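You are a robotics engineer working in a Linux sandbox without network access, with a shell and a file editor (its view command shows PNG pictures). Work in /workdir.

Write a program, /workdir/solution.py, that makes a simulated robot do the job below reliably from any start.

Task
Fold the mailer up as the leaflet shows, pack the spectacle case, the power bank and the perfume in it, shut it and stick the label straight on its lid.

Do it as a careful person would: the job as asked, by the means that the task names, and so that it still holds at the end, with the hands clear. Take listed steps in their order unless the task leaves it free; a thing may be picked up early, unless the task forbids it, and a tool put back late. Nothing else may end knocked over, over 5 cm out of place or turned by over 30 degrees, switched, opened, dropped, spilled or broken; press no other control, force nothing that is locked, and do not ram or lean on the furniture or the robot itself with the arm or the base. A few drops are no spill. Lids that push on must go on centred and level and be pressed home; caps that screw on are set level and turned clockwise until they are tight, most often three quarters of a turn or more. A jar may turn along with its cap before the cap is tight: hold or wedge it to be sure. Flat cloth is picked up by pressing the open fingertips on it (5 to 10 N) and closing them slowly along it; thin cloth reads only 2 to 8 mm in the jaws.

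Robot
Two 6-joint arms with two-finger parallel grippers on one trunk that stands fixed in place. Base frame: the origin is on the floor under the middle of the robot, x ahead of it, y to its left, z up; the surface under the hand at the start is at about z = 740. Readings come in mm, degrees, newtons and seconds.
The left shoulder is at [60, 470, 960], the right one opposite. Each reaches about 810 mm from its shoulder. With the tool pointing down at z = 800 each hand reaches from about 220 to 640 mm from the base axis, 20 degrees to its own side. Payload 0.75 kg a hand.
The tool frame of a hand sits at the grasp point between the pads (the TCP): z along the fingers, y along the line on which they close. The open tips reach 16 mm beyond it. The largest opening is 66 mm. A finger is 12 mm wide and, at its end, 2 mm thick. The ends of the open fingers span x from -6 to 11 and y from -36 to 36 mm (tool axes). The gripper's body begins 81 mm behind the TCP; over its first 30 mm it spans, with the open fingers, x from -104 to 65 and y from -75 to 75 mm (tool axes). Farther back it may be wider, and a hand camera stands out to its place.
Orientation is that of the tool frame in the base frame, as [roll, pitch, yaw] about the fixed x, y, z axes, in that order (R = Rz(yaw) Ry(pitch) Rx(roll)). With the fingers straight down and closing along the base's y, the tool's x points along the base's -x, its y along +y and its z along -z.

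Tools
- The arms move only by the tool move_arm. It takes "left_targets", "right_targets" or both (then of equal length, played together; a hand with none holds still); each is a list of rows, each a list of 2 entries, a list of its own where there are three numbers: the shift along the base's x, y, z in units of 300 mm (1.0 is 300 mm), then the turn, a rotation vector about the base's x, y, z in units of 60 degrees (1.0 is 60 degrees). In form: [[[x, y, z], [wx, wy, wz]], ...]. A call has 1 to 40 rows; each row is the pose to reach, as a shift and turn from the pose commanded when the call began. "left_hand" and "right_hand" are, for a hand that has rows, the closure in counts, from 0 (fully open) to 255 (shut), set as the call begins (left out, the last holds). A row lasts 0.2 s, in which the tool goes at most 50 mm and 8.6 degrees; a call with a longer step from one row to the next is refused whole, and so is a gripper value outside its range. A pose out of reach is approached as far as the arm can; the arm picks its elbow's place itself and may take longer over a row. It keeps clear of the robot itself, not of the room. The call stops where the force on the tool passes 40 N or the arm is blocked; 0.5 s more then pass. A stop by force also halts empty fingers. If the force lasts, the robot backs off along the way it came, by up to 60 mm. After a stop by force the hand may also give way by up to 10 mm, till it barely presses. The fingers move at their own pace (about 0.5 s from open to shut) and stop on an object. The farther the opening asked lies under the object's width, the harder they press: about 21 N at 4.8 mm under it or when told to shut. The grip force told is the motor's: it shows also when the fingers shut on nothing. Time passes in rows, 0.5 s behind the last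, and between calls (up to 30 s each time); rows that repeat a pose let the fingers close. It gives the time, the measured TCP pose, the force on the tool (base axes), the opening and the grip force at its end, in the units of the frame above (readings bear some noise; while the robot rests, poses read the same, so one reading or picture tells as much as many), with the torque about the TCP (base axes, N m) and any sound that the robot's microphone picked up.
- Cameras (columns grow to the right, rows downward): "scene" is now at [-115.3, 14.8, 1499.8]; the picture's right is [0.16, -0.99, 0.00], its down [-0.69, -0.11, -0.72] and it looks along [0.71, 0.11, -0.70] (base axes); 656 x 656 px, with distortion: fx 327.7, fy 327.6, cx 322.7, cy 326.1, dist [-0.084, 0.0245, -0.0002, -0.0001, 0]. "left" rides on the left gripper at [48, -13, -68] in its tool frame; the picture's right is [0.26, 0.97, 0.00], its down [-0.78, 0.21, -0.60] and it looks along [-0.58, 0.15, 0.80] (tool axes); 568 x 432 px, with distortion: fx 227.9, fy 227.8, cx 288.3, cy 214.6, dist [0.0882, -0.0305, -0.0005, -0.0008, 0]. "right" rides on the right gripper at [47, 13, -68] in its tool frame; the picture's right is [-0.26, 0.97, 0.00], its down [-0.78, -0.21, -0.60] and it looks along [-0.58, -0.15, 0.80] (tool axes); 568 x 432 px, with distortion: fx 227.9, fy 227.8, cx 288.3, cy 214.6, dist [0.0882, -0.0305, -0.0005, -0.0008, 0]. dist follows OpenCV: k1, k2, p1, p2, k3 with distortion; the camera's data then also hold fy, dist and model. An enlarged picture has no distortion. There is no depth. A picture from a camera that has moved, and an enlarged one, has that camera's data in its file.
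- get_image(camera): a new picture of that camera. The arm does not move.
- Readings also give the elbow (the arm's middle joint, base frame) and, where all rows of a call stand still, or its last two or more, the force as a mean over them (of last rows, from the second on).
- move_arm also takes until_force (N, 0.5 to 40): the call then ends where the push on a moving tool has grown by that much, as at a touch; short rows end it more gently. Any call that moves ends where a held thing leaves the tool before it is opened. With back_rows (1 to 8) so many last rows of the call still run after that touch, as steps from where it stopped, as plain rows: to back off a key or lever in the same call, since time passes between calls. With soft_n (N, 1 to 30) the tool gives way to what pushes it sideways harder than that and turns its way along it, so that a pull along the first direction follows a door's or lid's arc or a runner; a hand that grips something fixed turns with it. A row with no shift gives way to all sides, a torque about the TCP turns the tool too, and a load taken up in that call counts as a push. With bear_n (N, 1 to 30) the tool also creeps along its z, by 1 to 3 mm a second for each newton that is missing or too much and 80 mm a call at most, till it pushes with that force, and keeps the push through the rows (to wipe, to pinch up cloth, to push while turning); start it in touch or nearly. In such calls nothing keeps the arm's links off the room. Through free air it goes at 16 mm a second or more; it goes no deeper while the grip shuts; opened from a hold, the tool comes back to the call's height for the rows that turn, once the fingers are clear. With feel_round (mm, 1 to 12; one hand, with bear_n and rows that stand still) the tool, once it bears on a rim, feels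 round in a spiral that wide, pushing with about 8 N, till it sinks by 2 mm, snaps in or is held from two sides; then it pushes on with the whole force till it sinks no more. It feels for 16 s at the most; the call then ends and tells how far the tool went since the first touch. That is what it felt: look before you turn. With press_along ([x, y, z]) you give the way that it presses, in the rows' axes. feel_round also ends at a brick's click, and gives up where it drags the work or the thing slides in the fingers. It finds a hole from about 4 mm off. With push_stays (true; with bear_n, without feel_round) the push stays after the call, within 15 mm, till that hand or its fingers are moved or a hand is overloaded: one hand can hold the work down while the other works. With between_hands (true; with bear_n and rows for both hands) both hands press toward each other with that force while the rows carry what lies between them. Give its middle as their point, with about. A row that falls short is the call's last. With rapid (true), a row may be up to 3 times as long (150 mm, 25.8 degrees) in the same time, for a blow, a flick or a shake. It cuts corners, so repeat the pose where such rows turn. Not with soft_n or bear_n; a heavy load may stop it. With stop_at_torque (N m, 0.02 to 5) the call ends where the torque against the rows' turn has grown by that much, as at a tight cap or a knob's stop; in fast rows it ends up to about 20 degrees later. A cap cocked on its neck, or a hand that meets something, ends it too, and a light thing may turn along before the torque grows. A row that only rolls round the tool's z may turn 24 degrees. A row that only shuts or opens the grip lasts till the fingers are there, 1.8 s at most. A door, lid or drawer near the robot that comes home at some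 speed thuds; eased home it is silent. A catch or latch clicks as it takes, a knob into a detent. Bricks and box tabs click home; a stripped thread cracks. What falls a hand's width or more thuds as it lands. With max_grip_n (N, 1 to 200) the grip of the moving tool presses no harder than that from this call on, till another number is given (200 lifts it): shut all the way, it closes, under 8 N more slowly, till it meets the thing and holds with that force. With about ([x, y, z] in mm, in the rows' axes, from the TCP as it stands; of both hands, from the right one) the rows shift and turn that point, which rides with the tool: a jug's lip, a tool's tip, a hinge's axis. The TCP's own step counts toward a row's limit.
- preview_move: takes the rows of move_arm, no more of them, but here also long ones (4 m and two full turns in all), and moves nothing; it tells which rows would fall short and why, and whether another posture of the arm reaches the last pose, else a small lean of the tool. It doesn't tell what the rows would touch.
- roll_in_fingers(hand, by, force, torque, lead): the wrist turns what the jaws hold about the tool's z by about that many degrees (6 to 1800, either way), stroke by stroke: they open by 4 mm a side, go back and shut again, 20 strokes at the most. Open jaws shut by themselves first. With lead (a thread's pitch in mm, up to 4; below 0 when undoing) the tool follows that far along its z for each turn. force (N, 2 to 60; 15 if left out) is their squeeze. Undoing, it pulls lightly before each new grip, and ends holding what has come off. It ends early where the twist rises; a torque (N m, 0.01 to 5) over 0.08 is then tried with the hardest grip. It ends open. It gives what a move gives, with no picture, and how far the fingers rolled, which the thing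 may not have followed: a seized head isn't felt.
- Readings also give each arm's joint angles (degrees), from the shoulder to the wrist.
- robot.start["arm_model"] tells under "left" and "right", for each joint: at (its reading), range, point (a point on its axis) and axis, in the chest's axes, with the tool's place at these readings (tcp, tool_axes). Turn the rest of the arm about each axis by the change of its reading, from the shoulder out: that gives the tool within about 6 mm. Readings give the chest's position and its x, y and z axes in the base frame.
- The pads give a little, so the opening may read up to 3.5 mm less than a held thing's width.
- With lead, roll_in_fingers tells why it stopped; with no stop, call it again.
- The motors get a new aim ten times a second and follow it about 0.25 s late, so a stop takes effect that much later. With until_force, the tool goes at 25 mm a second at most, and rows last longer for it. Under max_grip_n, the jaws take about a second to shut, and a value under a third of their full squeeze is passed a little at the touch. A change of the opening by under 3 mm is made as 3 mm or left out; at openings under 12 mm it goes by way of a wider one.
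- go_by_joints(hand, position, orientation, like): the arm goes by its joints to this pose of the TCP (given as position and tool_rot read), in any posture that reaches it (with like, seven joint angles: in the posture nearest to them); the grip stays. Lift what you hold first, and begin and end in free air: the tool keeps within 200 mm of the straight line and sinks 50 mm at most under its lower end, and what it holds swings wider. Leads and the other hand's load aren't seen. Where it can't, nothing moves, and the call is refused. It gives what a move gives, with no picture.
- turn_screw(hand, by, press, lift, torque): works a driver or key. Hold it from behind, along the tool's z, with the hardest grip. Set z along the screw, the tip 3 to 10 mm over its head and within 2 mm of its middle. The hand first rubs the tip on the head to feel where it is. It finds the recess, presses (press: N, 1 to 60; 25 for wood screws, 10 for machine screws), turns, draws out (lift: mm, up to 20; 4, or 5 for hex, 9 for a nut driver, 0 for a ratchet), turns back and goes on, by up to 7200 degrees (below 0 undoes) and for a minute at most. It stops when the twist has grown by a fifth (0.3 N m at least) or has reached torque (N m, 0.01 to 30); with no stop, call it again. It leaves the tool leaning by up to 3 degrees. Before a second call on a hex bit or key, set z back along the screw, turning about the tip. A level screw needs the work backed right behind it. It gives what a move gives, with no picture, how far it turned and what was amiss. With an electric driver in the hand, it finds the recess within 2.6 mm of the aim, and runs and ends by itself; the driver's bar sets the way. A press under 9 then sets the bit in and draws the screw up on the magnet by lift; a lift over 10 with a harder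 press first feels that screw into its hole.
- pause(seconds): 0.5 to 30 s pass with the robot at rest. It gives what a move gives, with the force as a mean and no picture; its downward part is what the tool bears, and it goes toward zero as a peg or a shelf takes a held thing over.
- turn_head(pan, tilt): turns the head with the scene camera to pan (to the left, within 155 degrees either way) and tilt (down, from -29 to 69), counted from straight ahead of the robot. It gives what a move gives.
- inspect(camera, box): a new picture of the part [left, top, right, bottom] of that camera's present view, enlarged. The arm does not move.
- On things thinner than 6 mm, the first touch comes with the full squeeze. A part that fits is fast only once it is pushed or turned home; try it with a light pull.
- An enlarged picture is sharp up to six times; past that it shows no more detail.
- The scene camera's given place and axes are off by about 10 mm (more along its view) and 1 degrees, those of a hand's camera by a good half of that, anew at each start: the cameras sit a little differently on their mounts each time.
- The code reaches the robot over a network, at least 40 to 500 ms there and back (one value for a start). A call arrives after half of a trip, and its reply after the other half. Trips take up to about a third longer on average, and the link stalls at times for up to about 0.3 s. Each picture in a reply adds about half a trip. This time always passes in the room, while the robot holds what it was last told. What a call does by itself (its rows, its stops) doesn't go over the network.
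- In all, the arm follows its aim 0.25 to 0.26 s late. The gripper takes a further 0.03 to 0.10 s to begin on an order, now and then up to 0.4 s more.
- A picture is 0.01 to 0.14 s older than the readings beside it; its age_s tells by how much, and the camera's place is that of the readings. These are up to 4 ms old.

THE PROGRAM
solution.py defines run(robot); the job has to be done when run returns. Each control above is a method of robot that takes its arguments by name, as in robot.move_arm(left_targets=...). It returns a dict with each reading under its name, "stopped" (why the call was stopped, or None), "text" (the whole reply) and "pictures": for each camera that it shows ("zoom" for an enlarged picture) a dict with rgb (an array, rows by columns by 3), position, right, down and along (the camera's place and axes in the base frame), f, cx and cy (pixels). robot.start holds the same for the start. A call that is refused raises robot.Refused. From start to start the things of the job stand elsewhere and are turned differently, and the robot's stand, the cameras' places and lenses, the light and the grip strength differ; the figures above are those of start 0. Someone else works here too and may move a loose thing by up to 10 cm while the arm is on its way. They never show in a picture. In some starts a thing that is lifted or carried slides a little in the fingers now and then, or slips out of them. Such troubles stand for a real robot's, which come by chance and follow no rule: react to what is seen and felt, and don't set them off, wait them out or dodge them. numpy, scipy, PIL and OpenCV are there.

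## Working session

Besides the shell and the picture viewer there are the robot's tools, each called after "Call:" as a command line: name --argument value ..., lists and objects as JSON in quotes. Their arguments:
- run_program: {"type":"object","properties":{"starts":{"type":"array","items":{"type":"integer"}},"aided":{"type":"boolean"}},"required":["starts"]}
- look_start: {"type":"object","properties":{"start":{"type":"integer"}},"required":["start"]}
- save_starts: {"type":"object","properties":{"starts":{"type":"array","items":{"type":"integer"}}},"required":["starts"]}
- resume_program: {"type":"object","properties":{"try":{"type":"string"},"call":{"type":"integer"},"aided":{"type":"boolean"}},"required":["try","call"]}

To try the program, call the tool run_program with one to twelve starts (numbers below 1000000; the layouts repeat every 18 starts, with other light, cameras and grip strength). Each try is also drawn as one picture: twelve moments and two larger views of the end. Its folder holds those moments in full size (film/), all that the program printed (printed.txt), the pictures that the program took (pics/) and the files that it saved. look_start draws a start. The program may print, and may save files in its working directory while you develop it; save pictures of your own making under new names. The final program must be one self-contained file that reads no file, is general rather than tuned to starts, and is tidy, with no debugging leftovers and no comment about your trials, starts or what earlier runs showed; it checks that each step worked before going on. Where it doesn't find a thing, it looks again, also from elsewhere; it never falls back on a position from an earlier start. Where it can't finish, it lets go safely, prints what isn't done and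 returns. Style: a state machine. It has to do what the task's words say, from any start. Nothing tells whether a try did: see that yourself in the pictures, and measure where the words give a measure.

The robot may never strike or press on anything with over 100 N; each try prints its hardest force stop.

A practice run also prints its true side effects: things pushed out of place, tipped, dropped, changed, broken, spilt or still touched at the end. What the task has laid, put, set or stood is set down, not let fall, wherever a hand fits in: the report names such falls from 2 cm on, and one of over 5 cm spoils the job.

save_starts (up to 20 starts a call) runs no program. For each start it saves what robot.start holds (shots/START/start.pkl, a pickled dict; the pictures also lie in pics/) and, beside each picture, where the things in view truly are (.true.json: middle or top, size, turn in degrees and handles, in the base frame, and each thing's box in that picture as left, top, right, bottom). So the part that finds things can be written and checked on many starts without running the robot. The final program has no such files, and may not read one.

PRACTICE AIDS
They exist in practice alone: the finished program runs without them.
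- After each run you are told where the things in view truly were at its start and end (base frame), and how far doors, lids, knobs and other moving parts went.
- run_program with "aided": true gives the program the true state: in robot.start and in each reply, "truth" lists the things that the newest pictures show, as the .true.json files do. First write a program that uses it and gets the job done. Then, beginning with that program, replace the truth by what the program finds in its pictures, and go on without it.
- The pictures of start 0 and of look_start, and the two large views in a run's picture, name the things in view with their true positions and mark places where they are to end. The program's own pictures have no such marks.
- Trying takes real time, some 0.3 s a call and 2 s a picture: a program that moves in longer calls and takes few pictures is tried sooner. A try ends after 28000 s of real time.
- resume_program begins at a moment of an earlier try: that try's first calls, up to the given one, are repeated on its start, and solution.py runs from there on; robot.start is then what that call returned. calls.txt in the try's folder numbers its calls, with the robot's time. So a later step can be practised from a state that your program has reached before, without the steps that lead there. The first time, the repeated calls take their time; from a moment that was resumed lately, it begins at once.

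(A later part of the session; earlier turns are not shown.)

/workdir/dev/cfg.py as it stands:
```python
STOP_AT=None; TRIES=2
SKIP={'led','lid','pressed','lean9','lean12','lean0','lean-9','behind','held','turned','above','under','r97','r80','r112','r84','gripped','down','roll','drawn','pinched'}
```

```bash
cd /workdir/dev && wc -l core.py see.py model.py goods.py shape.py hand.py job0.py fold.py pack.py shut.py label.py job.py dbg.py dev_st.py cfg.py main.py && cat b.sh && cat core.py
```

```text
   392 core.py
   238 see.py
    31 model.py
   105 goods.py
   165 shape.py
    57 hand.py
   117 job0.py
   422 fold.py
   198 pack.py
   109 shut.py
   213 label.py
   278 job.py
    72 dbg.py
    21 dev_st.py
     2 cfg.py
    26 main.py
  2446 total
#!/bin/bash
# b.sh [RUN ckname startN]
cd /workdir/dev; CK="$*" ./mk.sh core.py see.py model.py goods.py shape.py hand.py job0.py fold.py pack.py shut.py label.py job.py dbg.py dev_st.py cfg.py main.py
"""Folds the mailer, packs it, shuts it and labels it."""
import re
from collections import Counter, namedtuple
from contextlib import suppress
from functools import partial
from itertools import product, takewhile

import cv2
import numpy as np
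from scipy.ndimage import map_coordinates
from scipy.optimize import least_squares
from scipy.spatial.transform import Rotation

HANDS = ("left", "right")
SIDE = {"left": 1, "right": -1}
OTHER = {"left": "right", "right": "left"}
TABLE = 740.0
UP = np.array([0.0, 0.0, 1.0])
DOWN = np.diag([-1.0, 1.0, -1.0])
OPEN, SHUT = 66.0, 0.0
TRIES = 3


class Trouble(Exception):
    """A step did not work."""


class Halt(Trouble):
    """A move was stopped or fell short."""


def require(condition, complaint):
    if not condition:
        raise Trouble(complaint)


# ---------------------------------------------------------------- geometry

def vec(*values):
    return np.array(values, float)


def unit(v):
    v = np.asarray(v, float)
    return v / np.linalg.norm(v)


def rot(v):
    """Rotation matrix of a rotation vector in degrees."""
    return cv2.Rodrigues(np.radians(np.asarray(v, float)))[0]


def rotvec(R):
    return np.degrees(Rotation.from_matrix(R).as_rotvec())


def Rx(a):
    c, s = np.cos(np.radians(a)), np.sin(np.radians(a))
    return np.array([[1, 0, 0], [0, c, -s], [0, s, c]])


def Ry(a):
    c, s = np.cos(np.radians(a)), np.sin(np.radians(a))
    return np.array([[c, 0, s], [0, 1, 0], [-s, 0, c]])


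def Rz(a):
    c, s = np.cos(np.radians(a)), np.sin(np.radians(a))
    return np.array([[c, -s, 0], [s, c, 0], [0, 0, 1]])


def wrap(a, period=360.0):
    return (a + period / 2) % period - period / 2


def leaning(heading, lean, roll=0.0):
    """Tool axes with the fingers leaning from straight down toward a heading; at roll 0 the jaws are level."""
    return Rz(heading) @ Ry(-lean) @ DOWN @ Rz(roll)


def axes(along, closing):
    """Tool axes from the way that the fingers point and the way of the tool's y."""
    z = unit(along)
    y = unit(closing - z * (closing @ z))
    return np.column_stack([np.cross(y, z), y, z])


# ---------------------------------------------------------------- arms

UPPER_ARM, FOREARM, HAND_LENGTH = vec(59.55, 0, 300), 300.0, 199.75
JOINT_RANGE = np.array([[-175, 175], [-104, 70], [2, 178], [-175, 175], [-105, 126], [-175, 175]], float)
JOINT_LAG = vec(0.1, 0.7, 0.4, 0.2, 0.2, 0.22)       # degrees by which a moving joint trails its command
JOINT_GIVE = vec(0.8, 0.215, 0.27, 0.5, 0.27, 1.0)   # degrees by which it gives for each N m
TIP = vec(0, 0, 16)
Row = namedtuple("Row", "aim q way push command")


def shoulder(hand):
    return vec(60, 470 * SIDE[hand], 960)


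def links(hand, q):
    """Elbow, wrist, TCP and tool axes of the ideal arm."""
    s = -SIDE[hand]
    upper = Rz(s * q[0]) @ Ry(q[1])
    fore = upper @ Ry(q[2])
    tool = fore @ Rz(s * q[3]) @ Ry(q[4]) @ Rz(s * q[5])
    elbow = shoulder(hand) + upper @ UPPER_ARM
    wrist = elbow + fore[:, 2] * FOREARM
    return elbow, wrist, wrist + tool[:, 2] * HAND_LENGTH, tool


def solve_joints(hand, p, R, like=None):
    """Joint angles of the ideal arm for a TCP pose, or None where it is too far."""
    s = -SIDE[hand]
    w = p - R[:, 2] * HAND_LENGTH - shoulder(hand)
    out, far, upper = np.hypot(w[0], w[1]), np.linalg.norm(w), np.linalg.norm(UPPER_ARM)
    if not 60 < far < upper + FOREARM:
        return None
    lift = np.arctan2(out, w[2]) - np.arccos((upper ** 2 + far ** 2 - FOREARM ** 2) / (2 * upper * far))
    fore = np.degrees(np.arctan2(out - upper * np.sin(lift), w[2] - upper * np.cos(lift)))
    turn = np.degrees(np.arctan2(w[1], w[0]))
    pitch = np.degrees(lift - np.arctan2(UPPER_ARM[0], UPPER_ARM[2]))
    M = (Rz(turn) @ Ry(fore)).T @ R
    a, b, c = np.degrees([np.arctan2(M[1, 2], M[0, 2]), np.arccos(np.clip(M[2, 2], -1, 1)),
                          np.arctan2(M[2, 1], -M[2, 0])])
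    both = [wrap(vec(s * turn, pitch, fore - pitch, s * (a + flip), b * (1 - flip / 90), s * (c + flip)))
            for flip in (0, 180)]
    return both[0] if like is None else min(both, key=lambda q: np.abs(q - like).sum())


def joint_loads(hand, q, push):
    """Torques (N m) about the joints from the arm's weight, and those that make the fingertips exert a force."""
    elbow, wrist, p, R = links(hand, q)
    s, root = -SIDE[hand], shoulder(hand)
    base = Rz(s * q[0])
    axis = np.array([s * UP, base[:, 1], base[:, 1], s * unit(wrist - elbow),
                     (base @ Ry(q[1] + q[2]) @ Rz(s * q[3]))[:, 1], s * R[:, 2]])
    origin = np.array([root, root, elbow, wrist, wrist, wrist])
    masses = ((0.8, root + 0.7 * (elbow - root), 2), (0.75, elbow + 0.55 * (wrist - elbow), 3),
              (0.75, wrist + R @ vec(-8, 0, 95), 6))
    weight = sum(-9.81e-3 * kg * np.cross(axis, at - origin)[:, 2] * (np.arange(6) < joints) for kg, at, joints in masses)
    return weight, np.cross(axis, p + R @ TIP - origin) @ push / 1000


class Arm:
    """One arm's readings, its commanded pose and the errors that lie between its readings and the truth."""

    def __init__(self, hand):
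        self.hand = hand
        self.errors = np.zeros(17)      # joint zeros (6), shoulder shift (3) and tilt (2), camera shift (3) and turn (3)
        self.way = np.zeros(6)          # the way that each joint went last, -1 to 1
        self.sag = vec(0, 0.17, 0.17, 0.7, 0.6, 0)      # degrees by which a joint sinks for each N m of weight
        self.trim = np.zeros(3)
        self.push = np.zeros(3)         # the force that the fingertips are told to exert
        self.opening = OPEN
        self.read = self.q = self.force = self.gap = self.commanded = self.aim = self.aim_q = None

    def take(self, reply):
        R = Rotation.from_euler("xyz", reply[self.hand + "_tool_rot"], degrees=True).as_matrix()
        self.read = np.array(reply[self.hand + "_position"], float), R
        told = np.delete(np.array(reply[self.hand + "_joint angles"], float), 2)
        exact = solve_joints(self.hand, *self.read, like=told)
        self.q = exact if exact is not None and np.abs(exact - told).max() < 0.4 else told
        self.force = np.array(reply[self.hand + "_force"], float)
        self.gap = reply[self.hand + "_finger_gap"]

    def pose(self, q=None, errors=None):
        """The true TCP pose at these readings."""
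        e = self.errors if errors is None else errors
        p, R = links(self.hand, (self.q if q is None else q) + e[:6])[2:]
        tilt, root = rot([e[9], e[10], 0]), shoulder(self.hand)
        return root + e[6:9] + tilt @ (p - root), tilt @ R

    def point(self, offset=TIP):
        p, R = self.pose()
        return p + R @ offset

    def readings_for(self, p, R, like=None):
        """The joint readings at which the TCP truly has this pose, or None."""
        e, root = self.errors, shoulder(self.hand)
        tilt = rot([e[9], e[10], 0])
        q = solve_joints(self.hand, root + tilt.T @ (p - e[6:9] - root), tilt.T @ R, like)
        return None if q is None else q - e[:6]

    def command_for(self, q, way, push):
        """The pose to command so that the joints come to these readings."""
        weight, load = joint_loads(self.hand, q, push)
        return links(self.hand, q + way * JOINT_LAG - weight * self.sag + load * JOINT_GIVE)[2:]

    def row(self):
        return Row(self.aim, self.aim_q, self.way, self.push, self.commanded)

    def row_after(self, last, aim, push):
        q = self.readings_for(aim[0] + self.trim, aim[1], last.q)
        if q is None or np.abs(q - last.q).max() > 60 or (np.abs(q - JOINT_RANGE.mean(1)) > np.ptp(JOINT_RANGE, axis=1) / 2 - 2).any():
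            raise Trouble(f"the {self.hand} hand does not reach")
        strain = joint_loads(self.hand, q, push - last.push)[1] * JOINT_GIVE
        way = np.clip(last.way + (q - last.q + strain) / 0.25, -1, 1)
        return Row(aim, q, way, push, self.command_for(q, way, push))

    def start_over(self):
        """Aims at where the tool is, as the robot does after a stop."""
        self.commanded, self.aim, self.aim_q = self.read, self.pose(), self.q
        self.way, self.trim, self.push = np.zeros(6), np.zeros(3), np.zeros(3)

    def learn_sag(self):
        """After a move through free air, learns from where the shoulder and the elbow came to rest."""
        weight = joint_loads(self.hand, self.q, np.zeros(3))[0]
        for joint in (1, 2):
            if abs(self.way[joint]) == 1 and weight[joint] > 2:
                self.sag[joint] += 0.3 * np.clip((self.q - self.aim_q)[joint] / weight[joint], -0.2, 0.2)

    def room(self, p, R):
        """How many degrees the joints keep from their ends and from a straight wrist or elbow."""
        q = self.readings_for(p, R)
        if q is None:
            return -99.0
        return min((q - JOINT_RANGE[:, 0]).min(), (JOINT_RANGE[:, 1] - q).min(), q[4] - 8, q[2] - 18, 168 - q[2])


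def span(a, b, step, turn):
    """How many steps of these sizes lie between two poses."""
    return max(np.linalg.norm(b[0] - a[0]) / step, np.linalg.norm(rotvec(b[1] @ a[1].T)) / turn)


def between(a, b, t, pivot=np.zeros(3)):
    """A pose between two, with a point of the tool on a straight line."""
    return pose_at((a[0] + a[1] @ pivot) * (1 - t) + (b[0] + b[1] @ pivot) * t, rot(rotvec(b[1] @ a[1].T) * t) @ a[1], pivot)


def pose_at(point, R, offset=TIP):
    """The TCP pose that puts a point of the tool at a place."""
    return np.asarray(point, float) - R @ offset, R


def raised(pose, height):
    return vec(*pose[0][:2], max(pose[0][2], height)), pose[1]


class Rig:
    """The robot, moved in true poses."""

    def __init__(self, robot):
        self.robot = robot
        self.arms = {hand: Arm(hand) for hand in HANDS}
        self.scene_error = np.zeros(6)
        self.scene = None
        self.clicks = 0
        self.reply = self.take(robot.start)

    def take(self, reply):
        for arm in self.arms.values():
            arm.take(reply)
        self.clicks += sum(line.count("click") for line in reply["text"].splitlines() if line.startswith("heard"))
        self.reply = reply
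        return reply

    def jump(self, hand, pose):
        """Goes to a pose through free air by the joints, after which the commanded pose is known."""
        arm = self.arms[hand]
        q = arm.readings_for(*pose)
        p, R = arm.command_for(q, np.zeros(6), np.zeros(3))
        angles = Rotation.from_matrix(R).as_euler("xyz", degrees=True)
        self.take(self.robot.go_by_joints(hand=hand, position=p.tolist(), orientation=angles.tolist(),
                                          like=np.insert(q, 2, 0).tolist()))
        arm.commanded, arm.aim, arm.aim_q = (p, R), pose, q
        arm.trim, arm.push, arm.way = np.zeros(3), np.zeros(3), np.zeros(6)

    @staticmethod
    def cut(last, row):
        """A row as so many that none is too long for the robot."""
        parts = int(max(span(last[hand].command, row[hand].command, 48, 8.3) for hand in row)) + 1
        return [{hand: row[hand]._replace(command=between(last[hand].command, row[hand].command, n / parts)) for hand in row}
                for n in range(1, parts + 1)]

    def rows_for(self, paths, pushes, step, turn, pivot):
        """Cuts the paths into rows; a row gives for each hand the aim, its readings, way and push, and the command."""
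        rows = [{hand: self.arms[hand].row() for hand in paths}]
        for k in range(max(len(path) for path in paths.values())):
            start = rows[-1]
            goals = {hand: path[min(k, len(path) - 1)] for hand, path in paths.items()}
            push = {hand: pushes[hand][min(k, len(pushes[hand]) - 1)] for hand in paths}
            count = int(np.ceil(max(max(span(start[hand].aim, goal, step, turn), 1,
                                        np.linalg.norm(push[hand] - start[hand].push) / 3)
                                    for hand, goal in goals.items())))
            for t in np.arange(1, count + 1) / count:
                last = rows[-1]
                rows += self.cut(last, {hand: self.arms[hand].row_after(last[hand], between(start[hand].aim, goal, t, pivot),
                                                                        start[hand].push * (1 - t) + push[hand] * t)
                                        for hand, goal in goals.items()})
        return rows[1:]

    def move(self, paths, step=40.0, turn=7.0, rest=0, grip=None, push=None, pivot=TIP, **options):
        """Moves hands along lists of true poses; push gives the force that a hand is to exert, or one for each pose."""
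        pushes = {hand: np.atleast_2d((push or {}).get(hand, np.zeros(3))) for hand in paths}
        rows = self.rows_for(paths, pushes, step, turn, pivot)
        for hand, gap in (grip or {}).items():
            self.arms[hand].opening = gap
        self.play(rows + rows[-1:] * rest, **options)

    def play(self, rows, carrying=False, **options):
        """Sends rows to the robot. Card that springs out of the fingers ends a call; unless a thing is being carried,
        the rows then go on."""
        while rows:
            count = sum(1 for _ in takewhile(lambda row: all(span(self.arms[hand].commanded, row[hand].command, 1e4, 160) < 1
                                                             for hand in row), rows[:40]))
            call, done, rows = dict(options), rows[:count], rows[count:]
            for hand in done[0]:
                p0, R0 = self.arms[hand].commanded
                call[hand + "_targets"] = [[((p - p0) / 300).tolist(), (rotvec(R @ R0.T) / 60).tolist()]
                                           for p, R in (row[hand].command for row in done)]
                call[hand + "_hand"] = round(255 * (1 - self.arms[hand].opening / OPEN))
            reply = self.take(self.robot.move_arm(**call))
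            for hand, row in done[-1].items():
                arm = self.arms[hand]
                arm.aim, arm.aim_q, arm.way, arm.push, arm.commanded = row
            stop = reply["stopped"] or ("a hand fell short of its way" if "out of reach" in reply["text"] else None)
            if stop and "left the tool" in stop and not carrying:
                rows = self.resumed(done[min(count, int(re.search(r"\d+", stop)[0])) - 1:] + rows)
            elif stop:
                for arm in self.arms.values():
                    arm.start_over()
                raise Halt(stop)

    def resumed(self, rows):
        """The rows that lead both hands from where a stop left them back to these rows."""
        rows = [{hand: row.get(hand, arm.row()) for hand, arm in self.arms.items()} for row in rows]
        for arm in self.arms.values():
            arm.commanded = arm.read
        return self.cut({hand: arm.row() for hand, arm in self.arms.items()}, rows[0]) + rows

    def by_joints(self, hand, pose, start=None):
        """Poses on the way to a pose on which all joints turn evenly."""
        arm = self.arms[hand]
        first, last = arm.aim_q if start is None else arm.readings_for(*start), arm.readings_for(*pose)
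        require(first is not None and last is not None, f"the {hand} hand does not reach")
        count = int(np.abs(last - first).max() / 12) + 1
        return [arm.pose(first + (last - first) * t) for t in np.arange(1, count + 1) / count]

    def over(self, hand, pose, height):
        """Poses on the way by the joints to a pose or above it, all at this height or higher."""
        return [raised(stop, height) for stop in self.by_joints(hand, raised(pose, height))]

    def go(self, hand, *poses, **options):
        for name in ("grip", "push"):
            if name in options:
                options[name] = {hand: options[name]}
        self.move({hand: list(poses)}, **options)

    def shift(self, hand, by, **options):
        p, R = self.arms[hand].aim
        self.go(hand, (p + by, R), **options)

    def grip(self, hand, opening, rest=2, **options):
        self.go(hand, self.arms[hand].aim, grip=opening, rest=rest, **options)

    def miss(self, hand, offset=TIP):
        """By how much a point of the tool falls short of its aim."""
        arm = self.arms[hand]
        return arm.aim[0] + arm.aim[1] @ offset - arm.point(offset)

    def settle(self, hand, offset=TIP, within=0.8, tries=3):
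        """Trims the command in free air till the point is at its aim."""
        arm = self.arms[hand]
        for _ in range(tries):
            miss = self.miss(hand, offset)
            if np.linalg.norm(miss) < within:
                break
            arm.trim = np.clip(arm.trim + 0.6 * miss, -6, 6)
            self.go(hand, arm.aim, rest=1)

    def look(self, camera, at=None, half=None):
        """A picture of a camera; with a point and a half width, an enlarged one of what lies round that point."""
        if at is None:
            view = View(self.robot.get_image(camera=camera)["pictures"][camera])
        else:
            middle = self.scene.project(at)
            size = half * self.scene.focal[0] / ((at - self.scene.pose[0]) @ self.scene.pose[1][:, 2])
            box = np.clip(np.r_[middle - size, middle + size], 0, self.scene.rgb.shape[0]).astype(int)
            view = View(self.robot.inspect(camera=camera, box=box.tolist())["pictures"]["zoom"])
        if camera == "scene":
            view.pose = moved(view.told, self.scene_error)
            if at is None:
                self.scene = view
        else:
            arm = self.arms[camera]
            p, R = arm.read
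            view.hand, view.q, view.gap = camera, arm.q, arm.gap
            view.mount = R.T @ (view.told[0] - p), R.T @ view.told[1]
            view.pose = hand_camera(arm, view.q, view.mount)
        return view
```

```bash
cd /workdir/dev && cat fold.py
```

```text
# ---------------------------------------------------------------- folding

def curve(table):
    """The function that joins the points of a table by straight lines."""
    return lambda x: np.interp(x, list(table), list(table.values()))


def arc(start, end, step=8.0):
    return np.linspace(start, end, int(abs(end - start) / step) + 2)


class Crease:
    """A point on a crease, with the way out along the unfolded panel, that panel's inner normal and the crease's length."""

    def __init__(self, origin, out, length, up=UP):
        self.origin, self.out, self.length, self.up = vec(*origin), vec(*out), length, vec(*up)

    def turn(self, angle):
        return rot(np.cross(self.out, self.up) * angle)

    def point(self, angle, radius, behind=0.0):
        """A point of the folded panel, or this far behind its middle plane."""
        return self.origin + self.turn(angle) @ (self.out * radius - self.up * behind)

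    def carry(self, angle, point):
        return self.origin + (point - self.origin) @ self.turn(angle).T

    def polar(self, point):
        """The angle and the radius at which a point lies."""
        out, up = (point - self.origin) @ self.out, (point - self.origin) @ self.up
        return vec(np.degrees(np.arctan2(up, out)), np.hypot(out, up))

    def force(self, angle, radius, inward=0.0):
        """The force that folds the panel on, together with one toward the crease."""
        return self.turn(angle) @ (self.up * self.length * (0.5 + angle / 140) / radius - self.out * inward)

    def fork(self, lean, side=1):
        """Tool axes for an open gripper whose working finger is the outer one; its tip leans toward the crease."""
        return self.turn(-lean) @ axes(-self.up, self.out * side)


def back(y):
    return Crease((59, y, CARD / 2), (1, 0, 0), 190)


def front(y):
    return Crease((-59, y, CARD / 2), (-1, 0, 0), 190)


def flank(x):
    return Crease((x, 98, CARD / 2), (0, 1, 0), 120)


def lid(y=0.0):
    return Crease((60, y, RIM), UP, 173, up=(-1, 0, 0))


EAR_SEATED = 92.0               # the back wall's angle when its ears stand on the base
RIM = 64.4                      # the height of the mailer's walls
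INNER = FINGER * [1, -1, 1]     # the tip of the other finger
PAD = vec(0, 0, 6)


class Folder(Setup):
    """Folds the blank up."""

    def __init__(self, robot):
        super().__init__(robot)
        self.left, self.right = self.hands = [Hand(self, name) for name in HANDS]
        self.holding = dict.fromkeys(HANDS)     # the part of the mailer that each hand has hold of

    def drag(self, goal):
        """Slides the mailer to a place with a hand on each side flap."""
        rig, start = self.rig, self.box
        R, spot = leaning(-60, 12), vec(40 if self.angles["back"] < 10 else 24, 140, CARD + 2)

        def both(point, force=0.0, **options):
            rig.move({hand.name: [hand.pose(point, R)] for hand in self.hands},
                     push=dict.fromkeys(HANDS, -force * UP), **options)

        rig.move({hand.name: rig.by_joints(hand.name, hand.pose(spot + vec(0, 30, 90), R)) for hand in self.hands},
                 grip=dict.fromkeys(HANDS, SHUT))
        both(spot + UP * 6)
        both(spot, 6, step=4)
        by = vec(*(goal.origin - start.origin)[:2], goal.angle - start.angle)
        paths = {name: [] for name in HANDS}
        for share in np.linspace(0.25, 1, 4):
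            self.box = start.changed(by * [share, min(1, 2 * share), share])
            for hand in self.hands:
                paths[hand.name].append(hand.pose(spot, R))
        rig.move(paths, step=10, push={name: -7 * UP + 5 * unit(paths[name][-1][0] - self.arms[name].aim[0])
                                       for name in HANDS})
        both(spot, 4)
        say('   dragged', *[hand.where() for hand in self.hands])
        rig.move({hand.name: [hand.pose(hand.where() + vec(-4, 0, 10), R)] for hand in self.hands}, step=6)
        both(spot + vec(-5, 50, 100))

    def clear(self, *hands):
        """Takes hands out of the scene camera's way."""
        self.rig.move({hand.name: self.rig.by_joints(hand.name, pose_at(vec(self.box.origin[0] - 20, SIDE[hand.name] * 300, 900),
                                                                        Rz(SIDE[hand.name] * -90) @ Ry(-20) @ DOWN @ Rz(SIDE[hand.name] * -90)))
                       for hand in hands or self.hands})

    def pry(self, hand, crease, radius, pinch, height, slant=0.0, side=1):
        """Raises a flat panel by pressing a fingertip against its edge, whose normal is turned by slant. Gives the
        height to which the edge came along."""
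        normal, finger = Rz(slant) @ crease.out, FINGER * [1, side, 1]

        def stop(t, out=1.0, up=0.0):
            point = crease.point(t, radius) + crease.turn(t) @ normal * out
            return point + UP * (level - CARD / 2 + up), Rz(slant) @ crease.fork(15 - 0.2 * t, side)

        def outside():
            point = hand.where(finger) + UP * (CARD / 2 - level)
            t = crease.polar(point)[0]
            return (point - crease.point(t, radius)) @ crease.turn(t) @ normal

        level, log = 0.5, []
        hand.travel(stop(0, 7, 70), stop(0, 7, 8), offset=finger, grip=OPEN)
        hand.settle(finger)
        hand.go(stop(0, 7), offset=finger, push=-4 * UP, step=4)
        level, edge = hand.where(finger)[2], outside()
        log.append((level, edge))
        for force in (4, 7, 10, 13):
            hand.go(stop(0, 0), offset=finger, push=-force * normal - (3 + force / 6) * UP, step=3, braced=0.75)
            edge, before = outside(), edge
            log.append((hand.where(finger)[2], edge))
            if force > 4 and edge < 3.5 and before - edge < 0.8:
                break
        level, reached = min(level, hand.where(finger)[2]), 0.0
        for lift in (0, 2, 5, 10, *range(14, height + 30, 4)):
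            t = np.degrees(np.arcsin(min(lift, reached + 10) / radius))
            lifting = (crease.force(t, radius) + UP * (1.5 + 0.5 * max(0, lift - reached - 10))) * min(1, lift / 6)
            hand.go(stop(t, edge), offset=finger, step=9, braced=0.85, push=lifting - crease.turn(t) @ normal * pinch)
            log.append((hand.where(finger)[2], outside()))
            if outside() < edge - 10:
                break
            reached = hand.where(finger)[2] - level
            if reached > height:
                break
        say('   pry', ' '.join(f'{z:.1f}/{o:.1f}' for z, o in log))
        self.mark('pried', hand, finger)
        hand.go(stop(t, 3), stop(t * 0.6, 14), offset=finger, step=12, braced=0.7)
        return reached

    def sweep(self, hand, crease, start, end, radius, tool, inward, run_up):
        """Slips a fingertip under a panel that has been pried up, or behind one that stands beyond the starting angle,
        and folds the panel on. The fingertip's radius and the tool's axes go by the angle."""
        finger, level = INNER, 0.0

        def stop(t, out=0.0, up=0.0):
            point = crease.point(t, radius(t) + out, min(3, t / 5))
            return (*point[:2], max(point[2], level) + up), tool(t)

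        if start:
            hand.travel(stop(start, 0, 70), stop(start), offset=finger, grip=OPEN)
        else:
            hand.travel(stop(0, run_up, 20), stop(0, run_up, 6), offset=finger, grip=OPEN)
            hand.go(stop(0, run_up, -1), offset=finger, push=-4 * UP, step=4)
            level = hand.where(finger)[2] + 2.4
            hand.go(stop(0, run_up), offset=finger)
            hand.settle(finger)
            say('   level', level - 2.4, hand.where(finger))
            level += 0.8
            hand.go(stop(0), offset=finger, step=8, push=UP)
        self.mark('under', hand, finger)
        hand.go(*map(stop, arc(start, end)), offset=finger, step=radius(end) / 7, rest=1, braced=0.7,
                push=[crease.force(t, radius(t), np.interp(t, (25, 50), (inward, 0))) for t in arc(start, end)])
        self.mark('swept', hand, finger)
        return stop

    # The back wall

    def lift_lid(self):
        self.right.hold(100, 55, leaning(-70, 40, 165), force=20)
        self.pry(self.left, Crease((122, 110, CARD / 2), (1, 0, 0), 173), 100.6, 10, 40, 20, side=-1)
        self.right.let_go(40)
        self.mark('lid', self.left, INNER)

    def raise_back_wall(self):
        hand, crease = self.left, back(102)
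        turn, pitch, lean = curve({15: 20, 50: 0}), curve({35: 40, 110: 10}), curve({5: 8, 45: 37})
        self.right.hold(-30, -5, leaning(-82, 40, 165), force=16)
        stop = self.sweep(hand, crease, 0, 120, curve({0: 146, 32: 133, 75: 103}),
                          lambda t: Rz(turn(t)) @ Ry(pitch(t)) @ leaning(-90, lean(t), 180), 0, 24)
        hand.go(*map(stop, arc(120, 40, 14)[1:]), offset=INNER, step=30, braced=0.7)
        self.rig.shift(hand.name, self.box.way(15, 70, 5))
        self.right.let_go()

    # The front wall

    def wall_grip(self):
        """The stop at which a hand pinches the upright front wall."""
        return front(43).point(90, 22), leaning(-90, 24, 180)

    def hold_base(self):
        if self.holding["right"] != "base":
            self.right.hold(40, 50, leaning(-96, 31, -135), force=20)
            self.holding["right"] = "base"

    def lift_front_wall(self):
        self.hold_base()
        self.pry(self.left, front(-25), 62.5, 12, 35, side=-1)

    def raise_front_wall(self):
        hand, crease = self.left, front(22)
        R = crease.turn(-20) @ leaning(-90, 15)
        self.hold_base()
        stop = self.sweep(hand, crease, 25 if self.angles["front"] > 50 else 0, 140,
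                          curve({0: 57, 30: 52, 64: 48, 140: 48, 170: 52}), lambda t: R, 4, 12)
        for t, force in ((152, 12), (160, 17), (163, 20), (165, 23), (166, 26)):
            hand.go(stop(t), offset=INNER, step=5, push=-force * UP, rest=1)
            self.mark('pressed', hand, INNER)
            if np.linalg.norm(hand.arm.force) > 27:
                break
        hand.go(*map(stop, arc(160, 75, 16)), offset=INNER, step=14, braced=0.7)
        hand.rise(130)
        self.right.let_go(130)
        self.holding["right"] = None

    def take_front_wall(self, hand):
        """Pinches the front wall and presses it down; if the other hand had it, that one lets go."""
        point, R = self.wall_grip()
        if self.holding[hand.name] != "front":
            hand.travel((point - R[:, 2] * 70, R), (point, R), grip=30)
            hand.settle()
            self.rig.grip(hand.name, SHUT)
            self.holding[hand.name] = "front"
        hand.go((point, R), push=-14 * UP)
        for other in self.hands:
            if other is not hand and self.holding[other.name] == "front":
                self.leave_front_wall(other)

    def leave_front_wall(self, hand):
        point, R = self.wall_grip()
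        hand.go((point, R))
        hand.go((point, R), grip=48, rest=2)
        hand.go((point + vec(0, 10, 60), R), (point + vec(0, 40, 130), R))
        self.holding[hand.name] = None

    # The ears

    def fold_front_ear(self, hand, gap):
        """Leads the ear round with the inner finger and squeezes it against the wall."""
        crease, R = Crease((-59, 95, 30), (0, 1, 0), 57, up=(1, 0, 0)), leaning(-90, 24)
        start = crease.point(-65, 42)
        hand.travel((start + UP * 70, R), (start, R), offset=FINGER, grip=OPEN)
        hand.go(*[(crease.point(t, 37), R) for t in arc(-60, 140, 16)], offset=FINGER, step=12)
        self.mark('led', hand, FINGER)
        hand.go(((-55, 64, 30), R), grip=gap, rest=2 if gap > 12 else 5, step=8)
        self.mark('squeezed', hand)
        hand.go(*[(crease.point(t, 37), R) for t in arc(140, 60, 20)], (crease.point(60, 37) + UP * 70, R), offset=FINGER,
                grip=OPEN, step=16)
        hand.go(((-20, 180, 120), R))

    def fold_back_ear(self, hand, rest):
        """Sweeps the ear up and over with the outer finger, following the wall as it gives."""
        wall, radius = curve({0: rest, 40: rest + 5, 90: rest, 170: rest - 8}), curve({0: 47, 40: 42, 90: 36, 170: 38})

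        def crease(t):
            return Crease(back(95).point(wall(t), 26), (0, 1, 0), 57, up=back(0).turn(wall(t)) @ UP)

        def stop(t, by=(0, 0, 0)):
            return crease(t).point(t, radius(t), 4) + by, Ry(-14) @ flank(0).fork(curve({0: 25, 90: 10, 170: 18})(t))

        low = 6 - stop(0)[0][2]
        hand.travel(stop(0, (0, 20, 80)), stop(0, (0, 15, low)), offset=FINGER, grip=OPEN)
        hand.settle(FINGER)
        hand.go(stop(0, (0, 0, low)), offset=FINGER, step=10)
        self.mark('under', hand, FINGER)
        hand.go(*map(stop, arc(0, 162, 12)), offset=FINGER, step=7, rest=1, push=[crease(t).force(t, 40) for t in arc(0, 162, 12)])
        self.mark('over', hand, FINGER)
        hand.go(*map(stop, arc(162, 70, 20)), stop(70, (0, 10, 70)), offset=FINGER, step=16)
        hand.go(stop(70, (-20, 100, 70)), offset=FINGER)

    # The side walls

    def carry(self, hand, stop, goal, force=14.0):
        """Slides the mailer to a place by the hand that pinches it."""
        hand.go(stop, push=-2 * UP)
        self.box = goal
        hand.go(stop, step=18, turn=5, push=-2 * UP)
        hand.go(stop, push=-force * UP)

    def raise_side(self, hand, holder, held, tilted, pitch, meanwhile):
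        """While the holder tilts the mailer, gets the outer finger under the side flap; then curls the flap up and over,
        and pins the mailer down by it for a while."""
        def stop(y, z, lean=34):
            return (-10, y, z), Ry(-np.interp(y, (120, 200), (pitch, 0))) @ flank(0).fork(lean)

        holder.go(tilted, step=12)
        hand.travel(stop(243, 70, 28), stop(240, 4), offset=FINGER, grip=OPEN)
        hand.settle(FINGER)
        hand.go(stop(222, 4), stop(214, 11), offset=FINGER, step=7)
        self.mark('under', hand, FINGER)
        holder.go(held, step=10, turn=4)
        holder.go(held, push=-14 * UP)
        self.mark('down', hand, FINGER)
        way = [(200, 36), (182, 64), (152, 90), (118, 102), (85, 99), (66, 86), (58, 66)]
        push = [(0, -1.5, 1), (0, -1.5, 1), (0, -1.5, 0), (0, -2, 0), (0, -2, -1), (0, -1.5, -2), (0, 0, -3)]
        hand.go(*[stop(*point) for point in way], offset=FINGER, step=11, push=push, braced=0.7)
        self.mark('curled', hand, FINGER)
        meanwhile()
        hand.go(*[stop(*point) for point in way[-2:1:-1]], stop(165, 150), offset=FINGER, step=22)

    def ear_grip(self, wall, turn=0.0):
        """The stop at which a hand pinches a back ear that is turned outward by so many degrees."""
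        return (back(98 + 0.63 * turn).point(wall, 18, -36),
                Rz(-turn) @ Ry(-np.interp(wall, (30, 92), (-18, 32))) @ flank(0).fork(0, -1))

    def take_back_ear(self, hand):
        if self.holding[hand.name] != "ear":
            point, R = self.ear_grip(self.angles["back"])
            hand.travel((point - R[:, 2] * 90, R), (point, R), offset=PAD, grip=30)
            hand.settle(PAD)
            self.rig.grip(hand.name, SHUT)
            self.holding[hand.name] = "ear"
            self.mark('took ear', hand, PAD)

    def draw_back_wall(self, hand, end, turn=0.0):
        """Draws the back wall to an angle by its ear."""
        start, self.angles["back"] = self.angles["back"], end
        forward, down = curve({0: 1, 15: 2, 50: 0}), curve({35: 3, 55: 8, 84: 9, 92: 16})
        hand.go(*[self.ear_grip(t, turn) for t in arc(start, end)], offset=PAD, step=6, rest=1,
                push=[(-forward(t - start), 0, -down(t)) for t in arc(start, end)])
        self.mark('drawn', hand, PAD)

    def seat_back_ear(self, hand):
        """Draws the back wall up till its ear stands on the base. On the way the front ear has to slip between the
        fingers; where it blocks them, they go back and aim beside it."""
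        for turn in (0, 5, -5, 10):
            if turn:
                self.draw_back_wall(hand, 58, turn)
            self.draw_back_wall(hand, EAR_SEATED, turn)
            if hand.where(PAD)[2] < self.ear_grip(EAR_SEATED)[0][2] + 4.5:
                return
        raise Trouble("the back wall does not come up")

    def right_back_wall(self, hand):
        """Sets the back wall just short of upright: any farther, the inner wall catches on it."""
        self.seat_back_ear(hand)
        (p, R), hinge, turn = hand.arm.pose(), self.box.at(back(0).origin), rot(self.box.way(0, 5, 0))
        self.rig.go(hand.name, (hinge + turn @ (p - hinge), turn @ R), turn=2, rest=1, push=-8 * UP)
        self.angles["back"] = EAR_SEATED - 5
        self.mark('eased', hand, PAD)

    def leave_back_ear(self, hand):
        point, R = self.ear_grip(self.angles["back"])
        self.rig.go(hand.name, hand.arm.aim, grip=24, rest=2)
        hand.go((point - R[:, 2] * 70, R), (point - R[:, 2] * 90 + vec(0, 50, 30), R), offset=PAD)
        self.holding[hand.name] = None

    def straighten_lid(self, hand):
        """Bends the lid back from the upright wall: while it leans forward, its wings trap the side flaps. The finger
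        pushes high up and near the ear that is held, lest the mailer swing round it."""
        def stop(t, aside=0.0):
            return lid(aside - 25).point(t, 153, -CARD / 2), leaning(-45, 35)

        hand.travel(stop(28, 190), stop(24), grip=SHUT)
        hand.go(*map(stop, arc(14, -19)), step=16, rest=1, push=(0.6, 0, 0), braced=0.7)
        self.mark('lid back', hand)
        hand.go(stop(0), stop(20), step=25, braced=0.7)
        self.mark('lid free', hand)
        hand.go(stop(28, 190))
        self.angles["lid"] = -4.0

    def roll_grip(self, lean=0, pitch=22):
        return (-8, 94.5, 25), Ry(-pitch) @ flank(0).fork(lean)

    def roll_side(self, hand, raise_wall):
        """Rolls the inner wall over with the far finger while the near one backs the outer wall, and squeezes."""
        def stop(y, z, lean):
            return (-10, y, z), Ry(-22) @ flank(0).fork(lean)

        hand.travel(stop(172, 150, 36), stop(170, 92, 36), offset=INNER, grip=OPEN)
        hand.go(stop(135, 97, 38), stop(112, 101, 40), offset=INNER, step=11, push=(0, -1.5, 0), braced=0.7)
        self.mark('r112', hand, INNER)
        raise_wall()
        for y, z, push in ((80, 97, (0, -2, -1)), (62, 84, (0, -1.5, -2)), (84, 72, (0, -1, -4)), (62, 80, (0, -1.5, -2))):
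            hand.go(stop(y, z, 42), offset=INNER, step=11, push=push, braced=0.7)
            self.mark(f'r{z}', hand, INNER)
        for near, far in (((100, 43), (54, 64)), ((100, 35), (58, 45)), ((100, 28), (69, 30)), ((100, 22), (82, 21))):
            across = vec(*near) - far
            hand.go(stop(*(vec(*near) + far) / 2, np.degrees(np.arctan2(-across[1], across[0]))),
                    grip=np.linalg.norm(across), step=10, push=-3 * UP, braced=0.7)
            self.mark('roll', hand)
        hand.go(self.roll_grip(), grip=SHUT, rest=3)
        self.mark('squeezed', hand)

    def take_roll(self, hand):
        if self.holding[hand.name] != "roll":
            point, R = self.roll_grip()
            hand.travel((point - R[:, 2] * 80 + vec(0, 50, 10), R), (point - R[:, 2] * 65, R), (point, R), grip=36)
            hand.settle()
            self.rig.grip(hand.name, SHUT)
            hand.go((point, R), push=-8 * UP)
            self.holding[hand.name] = "roll"

    def leave_roll(self, hand):
        point, R = self.roll_grip()
        hand.go((point, R))
        hand.go((point, R), grip=30, rest=1)
        hand.go((point - R[:, 2] * 65, R), (point - R[:, 2] * 80 + vec(0, 50, 10), R))
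        self.holding[hand.name] = None

    def latch(self, hand, heard):
        """Rocks the pinched roll till its tabs click. Leaning out lifts them over the base; where they hang too high
        already, the jaws lean out loosely and take a new grip. Leaning in then sinks the tabs into their slots."""
        for lean in (9, 12, 12):
            if hand.arm.gap < 9.2:
                hand.go(self.roll_grip(), grip=20, rest=1)
                hand.go(self.roll_grip(lean), turn=3)
            for angle, down in ((lean, 0), (0, 4), (-9, 12), (0, 8)):
                hand.go(self.roll_grip(angle), grip=SHUT, rest=2, turn=3, push=-down * UP)
                self.mark(f'lean{angle}', hand)
                if self.rig.clicks >= heard + 2:
                    hand.go(self.roll_grip(), turn=3, push=-8 * UP)
                    self.holding[hand.name] = "roll"
                    return
        raise Trouble(f"the {hand.name} wall's tabs do not click")
```

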